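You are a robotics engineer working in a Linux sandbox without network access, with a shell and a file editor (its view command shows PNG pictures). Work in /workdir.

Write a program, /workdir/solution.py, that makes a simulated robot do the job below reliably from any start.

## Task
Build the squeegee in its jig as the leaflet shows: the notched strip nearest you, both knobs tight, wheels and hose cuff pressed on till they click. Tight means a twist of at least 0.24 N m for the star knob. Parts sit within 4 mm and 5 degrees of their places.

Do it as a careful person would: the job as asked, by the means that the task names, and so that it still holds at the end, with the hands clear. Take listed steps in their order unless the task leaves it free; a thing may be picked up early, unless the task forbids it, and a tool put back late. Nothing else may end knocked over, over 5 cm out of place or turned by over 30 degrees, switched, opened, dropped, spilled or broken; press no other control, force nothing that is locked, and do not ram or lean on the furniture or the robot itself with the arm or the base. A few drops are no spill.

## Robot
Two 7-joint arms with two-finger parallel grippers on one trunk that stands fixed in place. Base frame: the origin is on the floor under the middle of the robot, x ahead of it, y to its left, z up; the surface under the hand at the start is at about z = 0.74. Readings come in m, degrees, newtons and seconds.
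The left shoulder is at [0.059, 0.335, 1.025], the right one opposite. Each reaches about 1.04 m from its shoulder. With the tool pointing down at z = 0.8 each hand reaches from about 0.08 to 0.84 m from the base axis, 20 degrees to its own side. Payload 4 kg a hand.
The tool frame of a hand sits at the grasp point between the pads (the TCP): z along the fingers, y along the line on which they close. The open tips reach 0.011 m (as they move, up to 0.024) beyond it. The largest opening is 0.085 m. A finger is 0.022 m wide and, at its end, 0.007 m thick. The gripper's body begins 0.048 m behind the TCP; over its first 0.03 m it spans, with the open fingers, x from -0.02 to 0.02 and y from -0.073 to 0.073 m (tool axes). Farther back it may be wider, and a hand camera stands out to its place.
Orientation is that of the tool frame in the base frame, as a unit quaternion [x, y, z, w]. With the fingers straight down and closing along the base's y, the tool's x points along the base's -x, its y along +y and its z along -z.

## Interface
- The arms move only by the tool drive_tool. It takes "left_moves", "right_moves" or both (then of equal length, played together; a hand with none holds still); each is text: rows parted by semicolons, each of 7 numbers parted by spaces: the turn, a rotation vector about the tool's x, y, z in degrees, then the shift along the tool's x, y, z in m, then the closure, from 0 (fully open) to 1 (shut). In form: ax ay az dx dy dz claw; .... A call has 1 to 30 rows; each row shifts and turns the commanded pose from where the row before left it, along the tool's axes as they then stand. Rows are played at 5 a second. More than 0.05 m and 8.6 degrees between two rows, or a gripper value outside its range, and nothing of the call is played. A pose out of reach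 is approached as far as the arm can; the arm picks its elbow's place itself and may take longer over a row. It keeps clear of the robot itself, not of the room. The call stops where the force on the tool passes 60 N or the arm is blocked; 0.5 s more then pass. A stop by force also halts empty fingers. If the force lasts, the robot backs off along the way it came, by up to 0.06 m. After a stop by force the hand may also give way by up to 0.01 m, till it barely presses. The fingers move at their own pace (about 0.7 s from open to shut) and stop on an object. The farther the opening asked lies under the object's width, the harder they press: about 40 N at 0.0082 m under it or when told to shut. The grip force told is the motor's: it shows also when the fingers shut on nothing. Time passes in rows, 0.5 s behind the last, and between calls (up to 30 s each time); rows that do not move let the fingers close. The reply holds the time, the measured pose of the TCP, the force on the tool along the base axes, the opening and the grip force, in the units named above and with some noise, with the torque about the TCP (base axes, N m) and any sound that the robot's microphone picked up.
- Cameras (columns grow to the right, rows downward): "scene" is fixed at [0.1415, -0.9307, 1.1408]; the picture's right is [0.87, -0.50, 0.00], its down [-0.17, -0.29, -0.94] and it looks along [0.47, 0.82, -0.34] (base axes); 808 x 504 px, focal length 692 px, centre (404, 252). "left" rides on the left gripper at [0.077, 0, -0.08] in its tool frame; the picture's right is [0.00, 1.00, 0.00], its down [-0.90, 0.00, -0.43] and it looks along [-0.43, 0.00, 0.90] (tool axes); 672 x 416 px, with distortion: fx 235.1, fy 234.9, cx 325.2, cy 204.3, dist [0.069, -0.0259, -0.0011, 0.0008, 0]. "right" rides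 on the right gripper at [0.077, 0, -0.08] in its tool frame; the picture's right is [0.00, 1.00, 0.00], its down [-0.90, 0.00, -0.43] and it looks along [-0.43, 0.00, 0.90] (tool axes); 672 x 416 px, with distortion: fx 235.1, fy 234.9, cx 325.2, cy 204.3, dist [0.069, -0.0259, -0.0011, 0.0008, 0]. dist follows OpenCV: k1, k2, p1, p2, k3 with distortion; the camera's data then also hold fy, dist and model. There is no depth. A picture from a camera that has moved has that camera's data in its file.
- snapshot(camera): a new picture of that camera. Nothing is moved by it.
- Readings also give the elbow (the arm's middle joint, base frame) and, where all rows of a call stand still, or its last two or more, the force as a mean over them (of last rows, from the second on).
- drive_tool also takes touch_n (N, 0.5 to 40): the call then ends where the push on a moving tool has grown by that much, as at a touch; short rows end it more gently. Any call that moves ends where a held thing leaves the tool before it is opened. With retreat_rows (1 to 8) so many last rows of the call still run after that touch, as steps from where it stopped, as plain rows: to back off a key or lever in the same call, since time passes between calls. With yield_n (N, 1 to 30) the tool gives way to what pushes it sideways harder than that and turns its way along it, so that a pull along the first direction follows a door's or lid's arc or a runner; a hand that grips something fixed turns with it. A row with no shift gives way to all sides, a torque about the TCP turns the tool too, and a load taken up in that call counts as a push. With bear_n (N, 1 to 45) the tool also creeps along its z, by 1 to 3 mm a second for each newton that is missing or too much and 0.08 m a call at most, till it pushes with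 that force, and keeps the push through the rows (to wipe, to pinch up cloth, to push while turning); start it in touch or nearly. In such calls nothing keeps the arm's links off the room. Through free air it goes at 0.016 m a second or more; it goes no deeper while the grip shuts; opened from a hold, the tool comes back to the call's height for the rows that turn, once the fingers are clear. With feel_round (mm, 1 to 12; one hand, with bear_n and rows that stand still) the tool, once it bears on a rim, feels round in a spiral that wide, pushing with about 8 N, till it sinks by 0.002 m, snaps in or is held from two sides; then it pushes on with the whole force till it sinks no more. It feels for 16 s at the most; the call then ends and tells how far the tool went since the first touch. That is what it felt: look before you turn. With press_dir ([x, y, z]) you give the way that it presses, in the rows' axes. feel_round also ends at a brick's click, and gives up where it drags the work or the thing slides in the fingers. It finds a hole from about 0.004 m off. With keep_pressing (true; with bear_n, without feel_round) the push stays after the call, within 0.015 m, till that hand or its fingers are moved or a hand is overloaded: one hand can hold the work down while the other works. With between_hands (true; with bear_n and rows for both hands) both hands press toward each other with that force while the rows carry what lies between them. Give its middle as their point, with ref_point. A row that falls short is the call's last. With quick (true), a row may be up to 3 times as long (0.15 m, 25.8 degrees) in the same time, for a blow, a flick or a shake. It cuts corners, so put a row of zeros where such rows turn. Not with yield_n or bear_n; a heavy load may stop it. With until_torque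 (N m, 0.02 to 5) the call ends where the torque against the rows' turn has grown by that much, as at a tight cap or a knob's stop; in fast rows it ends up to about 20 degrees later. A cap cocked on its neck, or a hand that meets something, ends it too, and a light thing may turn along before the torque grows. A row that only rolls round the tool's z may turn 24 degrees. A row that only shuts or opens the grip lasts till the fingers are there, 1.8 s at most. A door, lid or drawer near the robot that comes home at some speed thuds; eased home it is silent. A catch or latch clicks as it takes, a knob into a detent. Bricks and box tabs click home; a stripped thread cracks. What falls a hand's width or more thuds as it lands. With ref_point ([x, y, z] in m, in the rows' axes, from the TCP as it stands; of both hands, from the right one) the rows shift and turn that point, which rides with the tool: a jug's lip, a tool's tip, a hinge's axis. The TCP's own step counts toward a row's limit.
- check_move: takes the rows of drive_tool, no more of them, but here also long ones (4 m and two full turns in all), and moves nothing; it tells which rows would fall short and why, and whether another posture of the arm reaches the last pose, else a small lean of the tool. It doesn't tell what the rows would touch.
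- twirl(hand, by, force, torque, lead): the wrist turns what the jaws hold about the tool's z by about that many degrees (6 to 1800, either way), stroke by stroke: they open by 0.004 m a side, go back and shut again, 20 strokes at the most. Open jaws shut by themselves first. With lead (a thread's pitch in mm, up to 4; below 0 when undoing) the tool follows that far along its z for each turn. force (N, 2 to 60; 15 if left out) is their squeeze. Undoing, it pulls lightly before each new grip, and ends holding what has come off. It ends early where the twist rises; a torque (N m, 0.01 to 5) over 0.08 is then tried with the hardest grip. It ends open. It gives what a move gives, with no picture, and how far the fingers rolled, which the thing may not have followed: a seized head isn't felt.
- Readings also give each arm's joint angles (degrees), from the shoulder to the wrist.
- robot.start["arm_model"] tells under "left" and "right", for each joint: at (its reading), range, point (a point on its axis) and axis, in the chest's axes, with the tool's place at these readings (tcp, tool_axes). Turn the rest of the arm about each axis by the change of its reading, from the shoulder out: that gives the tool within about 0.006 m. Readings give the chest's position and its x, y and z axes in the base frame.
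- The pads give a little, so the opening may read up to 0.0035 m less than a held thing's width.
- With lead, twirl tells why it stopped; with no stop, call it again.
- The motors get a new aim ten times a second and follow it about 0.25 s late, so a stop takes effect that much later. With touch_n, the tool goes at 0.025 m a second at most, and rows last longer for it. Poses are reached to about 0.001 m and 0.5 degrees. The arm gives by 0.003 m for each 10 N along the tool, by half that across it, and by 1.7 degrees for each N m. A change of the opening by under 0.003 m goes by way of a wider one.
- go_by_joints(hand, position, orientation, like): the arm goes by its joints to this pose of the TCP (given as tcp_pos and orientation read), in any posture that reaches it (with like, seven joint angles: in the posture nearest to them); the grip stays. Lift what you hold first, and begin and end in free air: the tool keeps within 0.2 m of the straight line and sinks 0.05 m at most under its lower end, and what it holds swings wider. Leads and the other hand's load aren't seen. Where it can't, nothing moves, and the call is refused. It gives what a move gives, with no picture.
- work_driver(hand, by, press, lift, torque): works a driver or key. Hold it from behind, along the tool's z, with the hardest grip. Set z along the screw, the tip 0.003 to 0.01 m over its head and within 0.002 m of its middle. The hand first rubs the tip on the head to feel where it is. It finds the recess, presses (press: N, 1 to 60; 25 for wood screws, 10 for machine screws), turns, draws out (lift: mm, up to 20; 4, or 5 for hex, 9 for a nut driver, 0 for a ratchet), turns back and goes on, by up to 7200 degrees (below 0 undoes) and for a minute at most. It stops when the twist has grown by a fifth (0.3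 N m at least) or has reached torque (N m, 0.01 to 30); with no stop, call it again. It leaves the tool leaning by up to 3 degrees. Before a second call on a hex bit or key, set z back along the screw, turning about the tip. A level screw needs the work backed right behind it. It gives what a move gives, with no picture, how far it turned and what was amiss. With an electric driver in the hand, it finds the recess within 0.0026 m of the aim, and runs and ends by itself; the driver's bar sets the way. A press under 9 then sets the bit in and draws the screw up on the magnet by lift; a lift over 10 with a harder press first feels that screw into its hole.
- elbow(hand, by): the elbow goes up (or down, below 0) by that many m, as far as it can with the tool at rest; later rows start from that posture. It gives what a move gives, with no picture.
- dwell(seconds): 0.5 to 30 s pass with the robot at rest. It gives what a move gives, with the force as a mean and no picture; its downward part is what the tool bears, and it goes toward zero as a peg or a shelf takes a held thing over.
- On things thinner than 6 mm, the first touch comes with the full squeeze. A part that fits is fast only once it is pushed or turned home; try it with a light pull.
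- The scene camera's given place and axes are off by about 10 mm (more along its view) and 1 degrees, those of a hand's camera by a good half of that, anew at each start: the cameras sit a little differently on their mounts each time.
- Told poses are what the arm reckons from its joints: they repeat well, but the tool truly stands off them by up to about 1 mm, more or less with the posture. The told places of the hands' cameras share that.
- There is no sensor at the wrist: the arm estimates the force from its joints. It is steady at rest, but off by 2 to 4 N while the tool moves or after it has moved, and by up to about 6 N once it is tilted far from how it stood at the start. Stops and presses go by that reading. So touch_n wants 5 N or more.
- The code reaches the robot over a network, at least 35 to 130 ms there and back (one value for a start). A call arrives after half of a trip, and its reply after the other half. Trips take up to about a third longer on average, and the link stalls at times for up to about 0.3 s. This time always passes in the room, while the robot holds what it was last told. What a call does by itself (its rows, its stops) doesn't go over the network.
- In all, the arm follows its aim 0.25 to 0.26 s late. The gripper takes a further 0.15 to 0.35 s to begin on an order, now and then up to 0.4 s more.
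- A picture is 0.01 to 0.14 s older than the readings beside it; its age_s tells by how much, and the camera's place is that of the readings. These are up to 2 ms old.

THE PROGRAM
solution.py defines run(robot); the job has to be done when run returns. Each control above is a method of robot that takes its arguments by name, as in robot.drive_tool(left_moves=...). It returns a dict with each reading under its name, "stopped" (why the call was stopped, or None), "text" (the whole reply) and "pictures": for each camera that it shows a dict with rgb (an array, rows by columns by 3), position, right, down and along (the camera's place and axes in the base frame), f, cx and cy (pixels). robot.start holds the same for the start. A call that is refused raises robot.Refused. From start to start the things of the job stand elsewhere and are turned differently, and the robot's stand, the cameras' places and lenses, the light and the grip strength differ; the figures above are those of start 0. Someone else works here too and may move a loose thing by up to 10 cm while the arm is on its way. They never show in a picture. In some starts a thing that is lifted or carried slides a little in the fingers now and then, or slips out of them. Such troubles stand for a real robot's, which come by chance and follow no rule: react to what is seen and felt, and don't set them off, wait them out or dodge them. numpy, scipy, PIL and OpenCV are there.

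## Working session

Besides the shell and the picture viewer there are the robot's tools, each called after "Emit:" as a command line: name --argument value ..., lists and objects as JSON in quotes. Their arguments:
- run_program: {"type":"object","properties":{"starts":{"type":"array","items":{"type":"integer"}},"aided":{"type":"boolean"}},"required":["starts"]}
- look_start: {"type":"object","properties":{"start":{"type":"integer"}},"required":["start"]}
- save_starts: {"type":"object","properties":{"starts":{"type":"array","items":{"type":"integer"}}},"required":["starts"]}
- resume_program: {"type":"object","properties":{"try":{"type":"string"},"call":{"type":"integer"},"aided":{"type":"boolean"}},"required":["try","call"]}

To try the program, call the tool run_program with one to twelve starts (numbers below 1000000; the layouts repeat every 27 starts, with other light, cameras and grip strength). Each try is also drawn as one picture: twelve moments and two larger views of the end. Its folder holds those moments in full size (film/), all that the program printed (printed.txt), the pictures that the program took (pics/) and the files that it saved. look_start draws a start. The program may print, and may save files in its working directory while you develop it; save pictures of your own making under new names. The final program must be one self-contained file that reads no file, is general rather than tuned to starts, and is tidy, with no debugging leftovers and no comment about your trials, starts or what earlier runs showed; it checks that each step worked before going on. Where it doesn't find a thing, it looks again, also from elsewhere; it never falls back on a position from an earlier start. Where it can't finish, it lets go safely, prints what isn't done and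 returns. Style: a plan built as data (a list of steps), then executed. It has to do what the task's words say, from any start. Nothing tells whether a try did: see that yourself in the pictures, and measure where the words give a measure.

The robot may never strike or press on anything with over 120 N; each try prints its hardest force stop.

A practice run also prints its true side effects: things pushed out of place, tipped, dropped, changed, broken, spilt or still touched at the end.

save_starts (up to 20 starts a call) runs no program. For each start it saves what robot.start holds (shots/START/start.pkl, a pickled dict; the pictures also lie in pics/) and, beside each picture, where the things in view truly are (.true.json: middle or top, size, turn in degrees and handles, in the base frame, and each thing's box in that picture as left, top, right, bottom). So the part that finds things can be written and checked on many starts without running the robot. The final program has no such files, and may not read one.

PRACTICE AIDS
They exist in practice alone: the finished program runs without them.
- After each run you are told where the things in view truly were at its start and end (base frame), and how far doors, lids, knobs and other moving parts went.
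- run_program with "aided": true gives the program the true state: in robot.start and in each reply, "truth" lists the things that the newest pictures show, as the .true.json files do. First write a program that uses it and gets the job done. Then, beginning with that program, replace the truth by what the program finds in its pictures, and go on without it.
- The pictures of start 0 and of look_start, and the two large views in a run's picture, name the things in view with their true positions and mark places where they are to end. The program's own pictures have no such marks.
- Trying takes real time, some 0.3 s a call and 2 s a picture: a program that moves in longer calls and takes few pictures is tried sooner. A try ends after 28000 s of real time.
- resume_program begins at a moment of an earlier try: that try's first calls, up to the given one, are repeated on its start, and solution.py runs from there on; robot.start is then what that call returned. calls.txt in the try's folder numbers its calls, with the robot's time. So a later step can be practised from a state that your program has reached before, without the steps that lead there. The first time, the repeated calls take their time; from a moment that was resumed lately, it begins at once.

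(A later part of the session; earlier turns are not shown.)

```bash
cd /workdir && cat src/10_geometry.py src/20_shapes.py
```

```text
"""Builds the squeegee in its jig with two arms and their hand cameras.

The parts are known by their shapes. They are found in the pictures by colour and
outline, measured by fitting their edges, and put together in the order of PLAN.
Poses are 4 x 4 matrices in the base frame; lengths are in m, angles in degrees.
"""
import heapq
from collections import namedtuple
from functools import cached_property, lru_cache, partial
from itertools import islice, product

import cv2
import numpy as np
from numpy.linalg import inv, norm
from scipy.spatial.transform import Rotation

MM = 0.001
TABLE = 0.74
UP = np.array([0.0, 0.0, 1.0])


class Trouble(Exception):
    """A step did not work out."""


# ---------------------------------------------------------------- poses

def shift(x=0.0, y=0.0, z=0.0):
    pose = np.eye(4)
    pose[:3, 3] = x, y, z
    return pose


def turn(x=0.0, y=0.0, z=0.0):
    """The pose that turns by this rotation vector."""
    pose = np.eye(4)
    pose[:3, :3] = cv2.Rodrigues(np.radians([x, y, z]))[0]
    return pose


def raised(pose, height):
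    return shift(z=height) @ pose


def rotation_vector(pose):
    return Rotation.from_matrix(pose[:3, :3]).as_rotvec(degrees=True)


def carry(pose, points):
    """Points given in the frame of a pose (or of each of several), in the frame that the pose is given in."""
    if pose.ndim == 3:
        return points @ pose[:, :3, :3].transpose(0, 2, 1) + pose[:, None, :3, 3]
    return np.asarray(points) @ pose[:3, :3].T + pose[:3, 3]


def nudged(pose, step):
    """The pose shifted by step[:3] and turned by step[3:] about its origin, along the base axes."""
    out = turn(*step[3:]) @ pose
    out[:3, 3] = pose[:3, 3] + step[:3]
    return out


def offset(pose, other):
    """The step that takes a pose to the other one (see nudged)."""
    return np.r_[other[:3, 3] - pose[:3, 3], rotation_vector(other @ inv(pose))]


def unit(vectors):
    return vectors / np.maximum(norm(vectors, axis=-1, keepdims=True), 1e-12)


def wrap(angle):
    return (angle + 180.0) % 360.0 - 180.0


def bearing(vector):
    return np.degrees(np.arctan2(vector[..., 1], vector[..., 0]))


def angle_between(a, b):
    return np.degrees(np.arccos(np.clip((unit(a) * unit(b)).sum(-1), -1, 1)))


def grid(xs, ys, zs):
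    return np.array(list(product(xs, ys, zs)), float)


def tool_pose(position, twist, lean=(0.0, 0.0)):
    """A tool that points down, twisted about the vertical, then leaned about its own x and y."""
    return shift(*position) @ turn(z=twist) @ turn(y=180) @ turn(*lean)


def tool_coordinates(pose):
    """Position, twist and lean of a tool pose, as six numbers (see tool_pose)."""
    swing = unit(np.cross(-UP, pose[:3, 2])) * angle_between(-UP, pose[:3, 2])
    upright = (turn(*-swing) @ pose)[:3, :3]
    return np.r_[pose[:3, 3], bearing(-upright[:, 0]), (swing @ upright)[:2]]


# ---------------------------------------------------------------- shapes
# Sizes in mm. x runs along a part, y to its convex side, z up from its underside.

ARC = 0.6

# Mixes of red, green and blue in which a face stands out from what lies behind it.
LIGHT, DARK = (0.5, 0, 0.5), (0, -1, 0)
YELLOW, RED, BLUE = (0.3, 0.5, -0.8), (0.8, -0.8, 0), (-0.5, -0.4, 0.9)


def sag(x):
    """How far the squeegee's centre line has bent away, this far from its middle."""
    return np.sqrt(ARC ** 2 - np.minimum(np.square(x), 0.06)) - ARC


def on_arc(x, y, z):
    """The pose x mm along the centre line, y mm beside it and z mm over it."""
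    return shift(x * MM, sag(x * MM) + y * MM, z * MM) @ turn(z=-np.degrees(np.arcsin(x * MM / ARC)))


def spaced(low, high, spacing):
    """Even points from low to high, the ends included."""
    return np.linspace(low, high, int(np.ceil((high - low) / spacing)) + 1)


class Box:
    """A block, or a hole in one. Its edges are looked for only if it has a tone."""

    def __init__(self, x, y, z, tone=None, hole=False):
        self.low, self.high = np.sort([x, y, z]).T * MM
        self.tone, self.hole = tone, hole

    def gaps(self, x, y, z):
        return [np.maximum(low - v, v - high) for low, high, v in zip(self.low, self.high, (x, y, z))]

    def skin(self, spacing):
        points = grid(*(spaced(low, high, spacing) for low, high in zip(self.low, self.high)))
        return points[np.max(self.gaps(*points.T), 0) > -1e-6]

    def edges(self):
        """Points on the edges, each with the normals of its two faces."""
        for along, a, b in ((0, 2, 1), (1, 2, 0), (2, 0, 1)):
            length = self.high[along] - self.low[along]
            marks = spaced(self.low[along], self.high[along], 6 * MM if length > 0.06 else 3 * MM)
            for side_a, side_b in product((-1, 1), repeat=2):
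                if not self.hole or (a, side_a) == (2, 1):
                    first, second = np.eye(3)[a] * side_a, np.eye(3)[b] * side_b
                    for mark in (marks[1:] + marks[:-1]) / 2:
                        point = np.where(first + second > 0, self.high, self.low)
                        point[along] = mark
                        yield point, first, -second if self.hole else second


class Post:
    """An upright cylinder on the centre line, or a bore; it may have five lobes."""

    def __init__(self, radius, z, x=0, tone=None, hole=False, lobes=0):
        self.radius, self.z, self.x, self.lobes = radius * MM, np.multiply(z, MM), x * MM, lobes * MM
        self.tone, self.hole = tone, hole

    def gaps(self, x, y, z):
        radius = self.radius + (self.lobes and self.lobes * np.cos(5 * np.arctan2(y, x)))
        return [np.hypot(x - self.x, y) - radius, np.maximum(self.z[0] - z, z - self.z[1])]

    def rim(self, spacing):
        angle = spaced(0, 2 * np.pi, min(spacing / self.radius, 0.5))[1:]
        out = np.c_[np.cos(angle), np.sin(angle), 0 * angle]
        radius, slope = self.radius + self.lobes * np.cos(5 * angle), -5 * self.lobes * np.sin(5 * angle)
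        normals = unit(out * radius[:, None] - np.cross(UP, out) * slope[:, None])
        return out * radius[:, None] + [self.x, 0, 0], normals

    def skin(self, spacing):
        return np.vstack([self.rim(spacing)[0] + z * UP for z in spaced(*self.z, spacing)])

    def edges(self):
        points, normals = self.rim(2 * MM)
        flanks = (unit(normals + np.roll(normals, step, 0)) for step in (1, -1))
        for point, normal, before, after in zip(points, normals, *flanks):
            yield point + self.z[1] * UP, UP, -normal if self.hole else normal
            if not self.hole:
                yield point + self.z[0] * UP, -UP, normal
                yield from ((point + z * UP, before, after) for z in spaced(*self.z, 2.5 * MM)[1:-1])


class Shape:
    """A set of boxes and posts. A bent one follows the squeegee's arc; of a soft one only the outline shows."""

    def __init__(self, *pieces, bent=False, soft=False):
        self.pieces, self.bent, self.soft = pieces, bent, soft
        self.solids = [piece for piece in pieces if not piece.hole]
        self.lathed = all(isinstance(piece, Post) and not piece.lobes for piece in pieces)

    def bend(self, points):
        return points + np.outer(sag(points[:, 0]) * self.bent, [0, 1, 0])

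    def distance(self, points):
        """How far the points, in the shape's frame, lie outside of it."""
        x, y, z = np.moveaxis(points, -1, 0)
        y = y - sag(x) * self.bent
        gaps = (np.array(solid.gaps(x, y, z)) for solid in self.solids)
        return np.min([norm(np.maximum(gap, 0), axis=0) + np.minimum(gap.max(0), 0) for gap in gaps], 0)

    @cached_property
    def skin(self):
        """Points all over the surface."""
        return self.bend(np.vstack([solid.skin(max(6 * MM, norm(np.ptp(solid.skin(1), axis=0)) / 40))
                                    for solid in self.solids]))

    @cached_property
    def bounds(self):
        return self.skin.min(0), self.skin.max(0)

    @cached_property
    def edges(self):
        """Arrays of edge points, the normals of their two faces, their tones and whether they rim a hole."""
        rows = [(*edge, piece.tone, piece.hole) for piece in self.pieces if piece.tone for edge in piece.edges()]
        points, first, second, tones, holes = map(np.array, zip(*rows))
        across = 0.3 * MM * (first - second)
        bare = np.minimum(*(self.distance(self.bend(points + step)) for step in (across, -across))) > 0
        slope = points[:, 0] / (ARC + sag(points[:, 0])) * self.bent
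        first, second = (unit(normal + np.outer(slope * normal[:, 1], [1, 0, 0])) for normal in (first, second))
        return [array[bare | holes] for array in (self.bend(points), first, second, tones, holes)]


def both(size):
    return -size, size


def strip_shape(tone):
    return Shape(Box(both(150), both(4.5), (35, 43), tone), Box(both(150), both(1.7), (0, 35), tone),
                 bent=True, soft=True)


STUD, PIN, SLOT = 94, 179, 15
ENDS = (-1, 1)

JIG = Shape(Box(both(207), both(36), (0, 6), DARK),
            *(Box((162.4 * e, 207.1 * e), both(33), (6, 32), LIGHT) for e in ENDS),
            *(Box((201.4 * e, 207.1 * e), both(33), (32, 38), LIGHT) for e in ENDS),
            *(Box((175 * e, 201.4 * e), (27.3 * s, 33 * s), (32, 38), LIGHT) for e in ENDS for s in ENDS), bent=True)
FRAME = Shape(Box(both(200), both(26), (0, 12), LIGHT), Box(both(20), both(8), (0, 12), LIGHT, hole=True),
              *(Box(both(151.5), (SLOT * s - 2.6, SLOT * s + 2.6), (0, 12), LIGHT, hole=True) for s in ENDS),
              *(Post(3, (12, 36), STUD * e) for e in ENDS), *(Post(4, (12, 33), PIN * e) for e in ENDS), bent=True)
NOTCHED, PLAIN = strip_shape(YELLOW), strip_shape(RED)
COVER = Shape(Box(both(155), both(26), (0, 15), DARK), Post(15.5, (15, 31)),
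              Post(12, (15, 31), 0, LIGHT, hole=True),
              *(Post(4, (0, 15), STUD * e, LIGHT, hole=True) for e in ENDS), bent=True)
KNOB = Shape(Post(14.6, (11, 23), 0, YELLOW, lobes=2.7), Post(9, (0, 11), 0, YELLOW),
             Post(3.2, (0, 23), 0, YELLOW, hole=True), soft=True)
WHEEL = Shape(Post(22, (0, 12)), Post(15.6, (11.9, 13), 0, LIGHT), Post(4.5, (0, 13.8), 0, LIGHT, hole=True))
CUFF = Shape(Post(20.4, (0, 18), 0, BLUE), Post(17, (18, 44), 0, BLUE), Post(12.9, (0, 44), 0, BLUE, hole=True),
             soft=True)
STRIPS, ROUND = (NOTCHED, PLAIN), (KNOB, WHEEL, CUFF)
LEAFLET = Shape(Box(both(220), (-3, 70), (0, 335)))
RACK = Shape(Box(both(106), both(53), (0, 6)), *(Box((68 * e, 92 * e), both(42), (6, 25)) for e in ENDS))

WIDEST = 0.0853


def fingertip(opening):
    """How far the fingertips reach beyond the TCP at this opening."""
    return np.interp(opening, [0.017, 0.034, 0.051, 0.068, 0.0853], [0.0242, 0.0232, 0.0208, 0.0167, 0.011])


def gripper(opening):
    """The hand in its tool frame: pads, fingers, knuckles, body and camera."""
    return gripper_of(round(opening / MM))


@lru_cache
def gripper_of(millimetres):
    gap, tip = millimetres / 2, fingertip(millimetres * MM) / MM
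    pieces = []
    for s in ENDS:
        pieces += [Box(both(11), (gap * s, (gap + 7) * s), (tip - 38, tip)),
                   Box(both(9), ((gap + 7) * s, (gap + 13) * s), (tip - 38, tip - 10)),
                   Box(both(14), (gap * s, (gap + 26) * s), (tip - 62, tip - 38))]
    return Shape(*pieces, Box(both(20), both(gap + 31), (-85, -48)), Box(both(40), both(40), (-300, -80)),
                 Box((40, 105), both(25), (-125, -72)))


class Thing:
    """A shape somewhere in the room."""

    def __init__(self, name, shape, pose=None):
        self.name, self.shape, self.pose = name, shape, pose

    @property
    def middle(self):
        return carry(self.pose, np.mean(self.shape.bounds, 0))

    def distance(self, points, beyond=0.03):
        """How far the points lie from it; all greater distances are given as `beyond`."""
        local = carry(inv(self.pose), points)
        low, high = self.shape.bounds
        near = ((local > low - beyond) & (local < high + beyond)).all(-1)
        distances = np.full(near.shape, float(beyond))
        if near.any():
            distances[near] = np.minimum(self.shape.distance(local[near]), beyond)
        return distances
```

```bash
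cd /workdir && cat src/30_vision.py src/35_search.py
```

```text
# ---------------------------------------------------------------- cameras

TABLE_COLOUR = np.array([115.0, 150.0, 120.0])


def told_pose(picture):
    pose = shift(*picture["position"])
    pose[:3, :3] = Rotation.from_matrix(np.c_[picture["right"], picture["down"], picture["along"]]).as_matrix()
    return pose


class Camera:
    """A hand camera: where it is said to sit in the tool frame, where it truly sits, and its colour balance."""

    def __init__(self, tool, picture):
        self.told = inv(tool) @ told_pose(picture)
        self.lens, self.size = picture, picture["rgb"].shape[:2]
        self.gain = np.ones(3, np.float32)
        self.remount(self.told)

    def remount(self, mount):
        self.mount, self.masks = mount, {}

    def project(self, points):
        """The pixels of points given in the camera's frame."""
        x, y, z = np.moveaxis(points, -1, 0)
        x, y = x / np.maximum(z, 1e-3), y / np.maximum(z, 1e-3)
        square = np.minimum(x * x + y * y, 3)
        k1, k2, p1, p2 = self.lens["dist"][:4]
        swell = 1 + square * (k1 + k2 * square)
        bent_x = x * (swell + 2 * p1 * np.clip(y, -2, 2)) + p2 * (square + 2 * np.minimum(x * x, 3))
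        bent_y = y * (swell + 2 * p2 * np.clip(x, -2, 2)) + p1 * (square + 2 * np.minimum(y * y, 3))
        pixels = np.stack([bent_x * self.lens["f"] + self.lens["cx"], bent_y * self.lens["fy"] + self.lens["cy"]], -1)
        return np.clip(pixels, -3000, 3000)

    def mask(self, opening):
        """The pixels that the camera's own hand leaves free."""
        if opening not in self.masks:
            free = np.zeros(self.size, np.uint8)
            free[1:-1, 1:-1] = 1
            for solid in gripper(opening).solids[:-2]:
                pixels = self.project(carry(inv(self.mount), solid.skin(0.02)))
                cv2.fillConvexPoly(free, cv2.convexHull(pixels.round().astype(np.int32)), 0)
            self.masks[opening] = cv2.erode(free, np.ones((7, 7), np.uint8))
        return self.masks[opening]


class View:
    """A picture with the place that it was taken from, and the other hand if that may be in it."""

    def __init__(self, picture, camera, opening, hands=()):
        self.smooth = cv2.GaussianBlur(picture["rgb"].astype(np.float32), (0, 0), 0.6)
        self.camera, self.opening, self.hands = camera, round(opening, 3), hands
        self.tool = told_pose(picture) @ inv(camera.told)
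        self.error = np.zeros(6)

    @property
    def pose(self):
        return nudged(self.tool @ self.camera.mount, self.error)

    def project(self, points):
        return self.camera.project(carry(inv(self.pose), points))

    def shows(self, pixels):
        return sample(self.camera.mask(self.opening), pixels, cv2.INTER_NEAREST) > 0

    def colours(self, pixels):
        return sample(self.smooth, pixels) * self.camera.gain


def sample(image, pixels, how=cv2.INTER_LINEAR):
    """The image's values at a list or a table of pixels."""
    table = pixels.astype(np.float32)
    return cv2.remap(image, table[None], None, how)[0] if table.ndim == 2 else cv2.remap(image, table, None, how)


# ---------------------------------------------------------------- measuring by edges

RAY = np.r_[2:20:2, 20:50:3, 50:125:6, 130:330:20] * MM


def slack(shifts, turns):
    """How far a pose may be off along its own axes (mm) and about them (degrees); a number counts for all three."""
    return np.maximum(np.r_[np.ones(3) * shifts * MM, np.ones(3) * turns], [1e-6] * 3 + [1e-4] * 3)


ARM_ERROR, FIXED, MOUNT_ERROR = slack(0.5, 0.1), slack(0, 0), slack(5, 0.5)


def sight_lines(points, eye):
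    """For each point, samples of the straight line from it to the eye."""
    lengths = np.minimum(RAY, norm(eye - points, axis=1, keepdims=True))
    return points[:, None] + unit(eye - points)[:, None] * lengths[..., None]


def visible_edges(view, thing, scene):
    """The edge points of a thing that should show: their indices, their way in the picture and their tones."""
    points, first, second, tones, holes = thing.shape.edges
    points, first, second = carry(thing.pose, points), first @ thing.pose[:3, :3].T, second @ thing.pose[:3, :3].T
    sight = view.pose[:3, 3] - points
    faces = [(normal * sight).sum(1) > 0 for normal in (first, second)]
    crease = faces[0] & faces[1]
    first_inside = np.where(crease, first[:, 2] > second[:, 2], faces[0])
    sharp = holes | (abs(first[:, 2] - second[:, 2]) > 0.5) & (not thing.shape.soft)
    shown = np.where(crease, sharp, faces[0] | faces[1] & ~holes)
    index = np.flatnonzero(shown & view.shows(view.project(points)))
    starts = (points + 0.4 * MM * (first + second * ~holes[:, None]))[index]
    rays = sight_lines(starts, view.pose[:3, 3])
    if thing.shape.soft:
        outer = holes[index] | (thing.distance(2 * starts[:, None] - rays, MM) > 0.2 * MM).all(1)
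        index, rays = index[outer], rays[outer]
    for other in [thing, *view.hands, *(other for other in scene if other is not thing)]:
        margin = 0 if other is thing else np.minimum(RAY / 10, 1.5 * MM)
        clear = (other.distance(rays, 2 * MM) > margin).all(1)
        index, rays = index[clear], rays[clear]
    way = np.cross(first, second) * np.where(first_inside, 1, -1)[:, None]
    return index, way[index], np.where((crease & ~holes)[:, None], 1 / 3, tones)[index]


def find_edges(view, points, way, tones, reach):
    """Looks across each edge for the steepest fall of its tone. Gives pixels, normals and which were found."""
    pixels = view.project(points)
    along = unit(view.project(points + 0.1 * MM * way) - pixels)
    normals = along[:, ::-1] * [-1, 1]
    reach = np.clip(reach * view.camera.lens["f"] / norm(points - view.pose[:3, 3], axis=1), 2, 30)
    steps = np.arange(-np.ceil(reach.max()) - 1, np.ceil(reach.max()) + 1.1, 0.5)
    lines = pixels[:, None] + normals[:, None] * steps[:, None]
    profile = sum(view.colours(lines + along[:, None] * side) for side in (-1, 0, 1)) / 3
    tone = np.einsum("nsc,nc->ns", profile, tones)
    fall, steps = tone[:, :-2] - tone[:, 2:], steps[2:-2]
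    before, here, after = fall[:, :-2], fall[:, 1:-1], fall[:, 2:]
    peaks = (here > 3) & (here >= before) & (here > after) & (abs(steps) <= reach[:, None])
    peaks &= view.shows(lines[:, 2:-2])
    best = np.arange(len(points)), np.argmax(peaks * here * (1 - 0.6 * (steps / reach[:, None]) ** 2), 1)
    fine = 0.25 * (before - after)[best] / np.minimum((before - 2 * here + after)[best], -1e-6)
    return pixels + normals * (steps[best[1]] + fine)[:, None], normals, peaks[best], reach


def fit(views, slacks, scene=(), reaches=(6, 3, 1.5, 1), cameras=(), exact=None):
    """Moves the things (the keys of slacks) till their edges lie on those in the views.

    Each view may be off by the arm's error, except the exact one; the mounts of the given cameras
    are fitted too. Gives for each thing the share of its edges that agree with the pictures.
    """
    things, start = list(slacks), {thing: thing.pose for thing in slacks}
    column = {key: np.arange(6) + 6 * i for i, key in enumerate([*things, *views, *cameras])}
    spread = np.concatenate([*(slacks[thing] * np.r_[np.ones(5), 1e-3 if thing.shape.lathed else 1] for thing in things),
                             *(FIXED if view is exact else ARM_ERROR for view in views),
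                             *(MOUNT_ERROR for _ in cameras)])
    for reach in reaches:
        matches, tally = [], {thing: np.array([0.0, 10.0]) for thing in things}
        for view in views:
            for thing in things:
                index, way, tones = visible_edges(view, thing, scene)
                if len(index):
                    local = thing.shape.edges[0][index]
                    *found, hit, pixel_reach = find_edges(view, carry(thing.pose, local), way, tones, reach * MM)
                    matches.append((view, thing, local[hit], found[0][hit], found[1][hit], pixel_reach[hit]))
                    tally[thing][1] += len(index)
        for last in (False, False, True):
            strayed = np.concatenate([*(offset(np.eye(4), inv(start[thing]) @ thing.pose) for thing in things),
                                      *(view.error for view in views),
                                      *(offset(camera.told, camera.mount) for camera in cameras)])
            normal, right = np.diag(spread ** -2), -strayed / spread ** 2
            for view, thing, local, targets, normals, pixel_reach in matches:
                points = carry(thing.pose, local)
                pixels = view.project(points[:, None] + np.eye(4, 3, -1) * 1e-5)
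                miss = ((pixels[:, 0] - targets) * normals).sum(1)
                slope = np.einsum("nkc,nc->nk", pixels[:, 1:] - pixels[:, :1], normals) / 1e-5

                def lever(pivot):
                    return np.c_[slope, np.radians(np.cross(points - pivot, slope))]

                blocks = [lever(thing.pose[:3, 3]) @ np.kron(np.eye(2), thing.pose[:3, :3]), -lever(view.pose[:3, 3])]
                keys = [thing, view]
                if view.camera in cameras:
                    blocks.append(blocks[1] @ np.kron(np.eye(2), view.tool[:3, :3]))
                    keys.append(view.camera)
                rows, at = np.hstack(blocks), np.concatenate([column[key] for key in keys])
                weight = 1 / (1 + (miss / (pixel_reach / 4)) ** 2)
                normal[np.ix_(at, at)] += rows.T @ (rows * weight[:, None])
                right[at] -= rows.T @ (miss * weight)
                tally[thing][0] += last * (abs(miss) < 1).sum()
            step = np.linalg.solve(normal * np.outer(spread, spread), right * spread) * spread
            for thing in things:
                thing.pose = thing.pose @ nudged(np.eye(4), step[column[thing]])
            for view in views:
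                view.error = view.error + step[column[view]]
            for camera in cameras:
                camera.remount(nudged(camera.mount, step[column[camera]]))
    return {thing: agree / expected for thing, (agree, expected) in tally.items()}


# ---------------------------------------------------------------- finding things by colour

CELL = 2.5 * MM
BENCH = (0.2, 1.05), (-0.8, 0.8)


def balance_colours(camera, views):
    """Sets the camera's gains so that the table has its known colour."""
    points = grid(spaced(0.45, 0.8, 0.01), spaced(-0.55, 0.55, 0.01), [TABLE])
    colours = []
    for view in views:
        pixels = view.project(points)
        colours.append(sample(view.smooth, pixels)[view.shows(pixels)] + 1)
    colours = np.vstack(colours)
    greenness = 2 * colours[:, 1] / (colours[:, 0] + colours[:, 2])
    table = colours[abs(greenness - np.percentile(greenness, 70)) < 0.06]
    camera.gain = (TABLE_COLOUR / np.median(table, 0)).astype(np.float32)


def ramp(value, none, full):
    return np.clip((value - none) / (full - none), 0, 1)


def colour_classes(colours):
    """How much each colour belongs to each class, from 0 to 1."""
    red, green, blue = np.moveaxis(colours, -1, 0)
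    level = (red + green + blue) / 3
    warm, lush = (red - green) / (level + 10), (green - blue) / (level + 10)
    grey = ramp(abs(warm), 0.2, 0.11) * ramp(abs(lush - 0.03), 0.26, 0.16)
    tan = ramp(warm, 0.15, 0.25) * ramp(warm, 0.8, 0.65)
    return {"table": ramp(warm, -0.08, -0.16) * ramp(lush, 0.02, 0.1),
            "light": grey * ramp(level, 105, 135),
            "dark": grey * ramp(level, 140, 110),
            "yellow": ramp(lush - 0.6 * abs(warm), 0.2, 0.35) * ramp(warm, -0.15, -0.05),
            "red": ramp(warm, 0.7, 1.0) * ramp(lush, 0.45, 0.3),
            "brown": tan * ramp(lush - 0.6 * warm, 0.4, 0.3) * ramp(lush, 0.1, 0.2),
            "blue": ramp(lush, -0.2, -0.4)}


class Chart:
    """What several views show of the table, as level maps of the colour classes."""

    def __init__(self, views):
        self.views, self.layers = views, {}
        self.xs, self.ys = (np.arange(*span, CELL) for span in BENCH)

    def classes(self, points):
        """The classes at the points: their mean over the views, and the most table that any view shows."""
        sums, total, bare = {}, 1e-6, 0
        for view in self.views:
            pixels = view.project(points)
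            weight = view.shows(pixels) / norm(points - view.pose[:3, 3], axis=-1) ** 4
            classes = colour_classes(view.colours(pixels))
            sums = {name: sums.get(name, 0) + share * weight for name, share in classes.items()}
            total, bare = total + weight, np.maximum(bare, classes["table"] * (weight > 0))
        return {"bare": bare, **{name: share / total for name, share in sums.items()}}

    def layer(self, height):
        """Maps of the classes, this many mm over the table."""
        if height not in self.layers:
            points = grid(self.xs, self.ys, [TABLE + height * MM])
            self.layers[height] = self.classes(points.reshape(len(self.xs), len(self.ys), 3))
        return self.layers[height]

    def at(self, height, name, points):
        cells = np.round((points[..., :2] - [self.xs[0], self.ys[0]]) / CELL).astype(int)
        cells = cells.clip(0, [len(self.xs) - 1, len(self.ys) - 1])
        return self.layer(height)[name][cells[..., 0], cells[..., 1]]

    def vacate(self, parts):
        """Counts the ground under these parts as bare table."""
        cells = grid(self.xs, self.ys, [TABLE + 0.012]).reshape(len(self.xs), len(self.ys), 3)
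        for part in parts:
            self.layer(0)["bare"][part.distance(cells) < 0.02] = 1

    @cached_property
    def table_spots(self):
        """Points all over the table's top."""
        bare = cv2.morphologyEx((self.layer(12)["table"] > 0.6).astype(np.uint8), cv2.MORPH_OPEN, np.ones((9, 9)))
        top = np.zeros_like(bare)
        if bare.any():
            cv2.fillConvexPoly(top, cv2.convexHull(cv2.findNonZero(bare)), 1)
        rows, columns = np.nonzero(cv2.dilate(top, np.ones((9, 9)))[::2, ::2])
        return np.c_[self.xs[2 * rows], self.ys[2 * columns], np.full(len(rows), TABLE)]

    def best_of(self, pattern, origins, twist, count):
        """The origins at which the pattern, twisted so, matches best, as (score, pose)."""
        score = np.ones(len(origins))
        for height, name, wanted, points in pattern:
            share = self.at(height, name, origins[:, None, :2] + carry(turn(z=twist), points)[:, :2]).mean(1)
            score = score * (share if wanted else 1 - share)
            origins, score = origins[score > 0.12], score[score > 0.12]
        return [(score[i], shift(*origins[i]) @ turn(z=twist)) for i in np.argsort(-score)[:count]]

    def search(self, pattern, count):
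        """The best places for a pattern on the table, as (score, pose), the best first."""
        height, name, _, points = pattern[0]
        spots = self.table_spots[self.at(height, name, self.table_spots) > 0.3]
        twists = range(0, 360, 4) if np.ptp(points[:, 0]) > 0.1 else [0]
        rough = [match for twist in twists for match in self.best_of(pattern, spots, twist, 400 // len(twists))]
        nearby = grid(*[np.arange(-2, 3) * CELL] * 2, [0])
        fine = [match for _, pose in distinct(rough, count + 3) for twist in (-3, -2, -1, 0, 1, 2, 3)
                for match in self.best_of(pattern, pose[:3, 3] + nearby, bearing(pose[:3, 0]) + twist, 1)]
        return distinct(fine, count)

    def score(self, pattern, poses):
        """How well a pattern of (class, whether it should show, points in space) matches at each of the poses."""
        shares = ((self.classes(carry(poses, points))[name].mean(1), wanted) for name, wanted, points in pattern)
        return np.prod([share if wanted else 1 - share for share, wanted in shares], 0)

    def hunt(self, pattern, steepest, spots):
        """The best poses for a pattern in space, as (score, pose): random ones at the spots, improved step by step."""
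        rng, (name, _, points) = np.random.default_rng(len(spots)), pattern[0]
        spots = np.vstack([part[self.classes(part)[name] > 0.6] for part in np.array_split(spots, 8)])
        if not len(spots):
            return []
        middle, turns = points.mean(0), Rotation.random(200000, random_state=rng).as_matrix()
        poses = np.tile(np.eye(4), (2500, 1, 1))
        poses[:, :3, :3] = turns[turns[:, 2, 2] >= np.cos(np.radians(steepest))][:len(poses)]
        poses[:, :3, 3] = rng.choice(spots, len(poses)) - poses[:, :3, :3] @ middle
        reach = np.array([norm(np.cross(axis, points - middle), axis=1).mean() for axis in np.eye(3)])
        for round_, step in enumerate(np.geomspace(10 * MM, MM, 24)):
            scores = self.score(pattern, poses).reshape(8 if round_ else 1, -1)
            best = scores.argmax(0) * scores.shape[1] + np.arange(scores.shape[1])
            best = best[np.argsort(-scores.max(0))[:max(80 - 4 * round_, 20)]]
            matches, moves = list(zip(scores.flat[best], poses[best])), np.tile(np.eye(4), (7 * len(best), 1, 1))
            sizes = step * rng.normal(size=(len(moves), 6)) * (rng.random((len(moves), 6)) < 0.5)
            moves[:, :3, :3] = Rotation.from_rotvec(sizes[:, 3:] / reach).as_matrix()
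            moves[:, :3, 3] = sizes[:, :3] + middle - moves[:, :3, :3] @ middle
            poses = np.concatenate([poses[best], np.tile(poses[best], (7, 1, 1)) @ moves])
        return distinct(matches, len(matches))


def distinct(matches, count):
    """The best of the (score, pose) pairs that are not at the same place."""
    best = []
    for score, pose in sorted(matches, key=lambda match: -match[0]):
        if len(best) < count and all(norm(pose[:3, 3] - other[:3, 3]) > 0.03
                                     or (pose[:3, :3] * other[:3, :3]).sum(0).min() < 0.85 for _, other in best):
            best.append((score, pose))
    return best


def band(length, *ys, start=0, bent=True):
    """Points in mm along a part, at these distances from its centre line."""
    points = grid(spaced(start or -length, length, 25), ys, [0]) * MM
    return points + np.outer(sag(points[:, 0]) * bent, [0, 1, 0])


def ends(x, *ys, bent=True):
    return np.vstack([band(x * e, *ys, start=x * e, bent=bent) for e in ENDS])


flat_band, flat_ends = partial(band, bent=False), partial(ends, bent=False)


def ring(*radii):
    return np.vstack([Post(radius, (0, 0)).rim(0.008)[0] for radius in radii])


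ON_TABLE, ANYHOW = slack((8, 8, 0), (0, 0, 10)), slack(8, (8, 4, 4))
UPRIGHT = [np.eye(4)]
LYING = [shift(0, 0.0215, 0.022) @ turn(x=90), shift(0, -0.0215, 0.005) @ turn(x=-90)]


def strip_looks(colour):
    standing = [(40, colour, True, band(140, 0)), (12, colour, True, band(140, 0)),
                (40, colour, False, band(140, -15, 15)), (40, colour, False, ends(160, 0))]
    lying = [(12, colour, True, flat_band(140, -15, 0, 15)), (12, colour, False, flat_band(140, -30, 30)),
             (12, colour, False, flat_ends(160, -12, 0, 12))]
    return [(standing, [shift(z=0.003)], ANYHOW), (lying, LYING, ANYHOW)]


# How each shape may look from above: a pattern of (height in mm, colour class, whether it should show, points),
# the poses that the shape may have in that pattern, and how far it may be off them.
LOOKS = {
    JIG: [([(12, "dark", True, band(140, -24, 0, 24)), (32, "light", True, band(197, -22, 0, 22, start=172)),
            (32, "light", True, band(-172, -22, 0, 22, start=-197)), (12, "dark", False, band(140, -46, 46)),
            (32, "light", False, ends(220, -20, 0, 20))], UPRIGHT, ON_TABLE)],
    FRAME: [([(12, "light", True, band(190, -21, 0, 21)), (12, "light", False, band(190, -34, 34)),
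              (12, "light", False, ends(210, -18, 0, 18))], UPRIGHT, ON_TABLE)],
    COVER: [([(12, "dark", True, band(145, -19, 0, 19)), (12, "dark", False, band(145, -35, 35)),
              (12, "dark", False, ends(166, -18, 0, 18))], UPRIGHT, ON_TABLE)],
    NOTCHED: strip_looks("yellow"),
    PLAIN: strip_looks("red"),
    KNOB: [([(22, "yellow", True, ring(6, 10)), (22, "yellow", False, ring(25))], UPRIGHT, ON_TABLE)],
    WHEEL: [([(12, "light", True, ring(8, 12)), (12, "light", False, ring(28)), (12, "bare", True, ring(28)),
              (12, "table", False, ring(18))], UPRIGHT, ON_TABLE)],
    CUFF: [([(22, "blue", True, ring(15)), (40, "blue", False, ring(30))], UPRIGHT, ON_TABLE)],
}


def in_space(pattern):
    return [(name, wanted, points + height * MM * UP) for height, name, wanted, points in pattern]


def all_over(shape, colour):
    return [(colour, True, np.random.default_rng(0).permutation(shape.skin)[:70])]


# How each part may look after a fall: a pattern in space, and how far it may be tilted.
FALLEN = {FRAME: (in_space(LOOKS[FRAME][0][0]), 50), COVER: (in_space(LOOKS[COVER][0][0]), 50),
          WHEEL: (in_space([(13, "light", True, ring(8, 12)), (12, "dark", True, ring(18.5))]), 90),
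          NOTCHED: (all_over(NOTCHED, "yellow"), 180), PLAIN: (all_over(PLAIN, "red"), 180),
          KNOB: (all_over(KNOB, "yellow"), 180), CUFF: (all_over(CUFF, "blue"), 180)}

# Poses in which a shape looks much the same at first sight.
LOOKALIKES = {KNOB: [turn(z=24), turn(z=48)], **dict.fromkeys(STRIPS, [shift(z=43 * MM) @ turn(y=180)])}

# Things that only have to be kept clear of: a pattern, and the shape's pose in it.
FURNISHINGS = {
    LEAFLET: ([(0, "light", True, flat_band(195, 12, 40)), (0, "bare", False, flat_band(195, 12, 50, 90)),
               (0, "bare", True, flat_band(195, -10, -25)), (0, "bare", True, flat_ends(225, 10, 40))], turn(x=-35)),
    RACK: ([(0, "brown", True, flat_band(96, -43, -15, 0, 15, 43)), (0, "bare", False, flat_band(99, -47, 47)),
            (0, "brown", False, flat_band(96, -62, 62)), (0, "brown", False, flat_ends(115, -40, 0, 40))], np.eye(4)),
}
AGREED, CERTAIN = 0.55, 0.88


def best_fit(views, thing, guesses, scene, least=AGREED, others=()):
    """Fits the thing from each guess (pose, slack) and its lookalikes, along with the other things, which stay put.

    The thing takes the best pose if that agrees well enough with the views. Gives that agreement, or else 0.
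    """
    best = least, thing.pose
    for (pose, freedom), alike in product(guesses, UPRIGHT + LOOKALIKES.get(thing.shape, [])):
        thing.pose = pose @ alike
        if thing.pose[2, 2] > 0.8 or pose[2, 2] < 0.8:
            nearest = sorted(views, key=lambda view: norm(view.pose[:3, 3] - pose[:3, 3]))[:8]
            agreement = fit(nearest, {thing: freedom, **dict.fromkeys(others, FIXED)}, scene, (6, 4, 2, 1.5))[thing]
            best = max(best, (agreement, thing.pose), key=lambda result: result[0])
            for view in nearest:
                view.error = np.zeros(6)
    agreement, thing.pose = best
    return agreement * (agreement > least)


def find(thing, chart, scene, last_seen):
    """Looks for the thing all over the table and where it was last seen, though not where others like it are.

    Unless it is found for certain, it may have fallen, and is also looked for in any pose and on top of other things.
    """
    def vacant(pose):
        return all(other.distance(carry(pose, [0.012 * UP]))[0] > 0.008 for other in scene
                   if other.shape in (thing.shape, LEAFLET))

    matches = [(score, pose, poses, freedom) for pattern, poses, freedom in LOOKS[thing.shape]
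               for score, pose in chart.search(pattern, 5) if vacant(pose)]
    guesses = [(pose @ within, freedom) for score, pose, poses, freedom in matches for within in poses
               if score > 0.75 * max(score for score, *_ in matches)]
    agreement = (best_fit(chart.views, thing, guesses, scene)
                 or best_fit(chart.views, thing, [(pose, ANYHOW) for pose in last_seen if vacant(pose)], scene))
    if agreement < CERTAIN:
        spots = grid(*(spaced(*span, 0.012) for span in (*BENCH, (TABLE + 0.006, TABLE + 0.09))))
        if last_seen and thing.shape not in ROUND:
            spots = spots[norm(spots - last_seen[0][:3, 3], axis=1) < 0.25]
        for other in scene:
            spots = spots[other.distance(spots) > (0.012 if other.shape in (NOTCHED, LEAFLET) else 0.003)]
        guesses = [(pose, slack(5, 8)) for _, pose in chart.hunt(*FALLEN[thing.shape], spots) if vacant(pose)]
        best_fit(chart.views, thing, guesses[:6], scene, max(agreement + 0.05, AGREED + 0.1))
```

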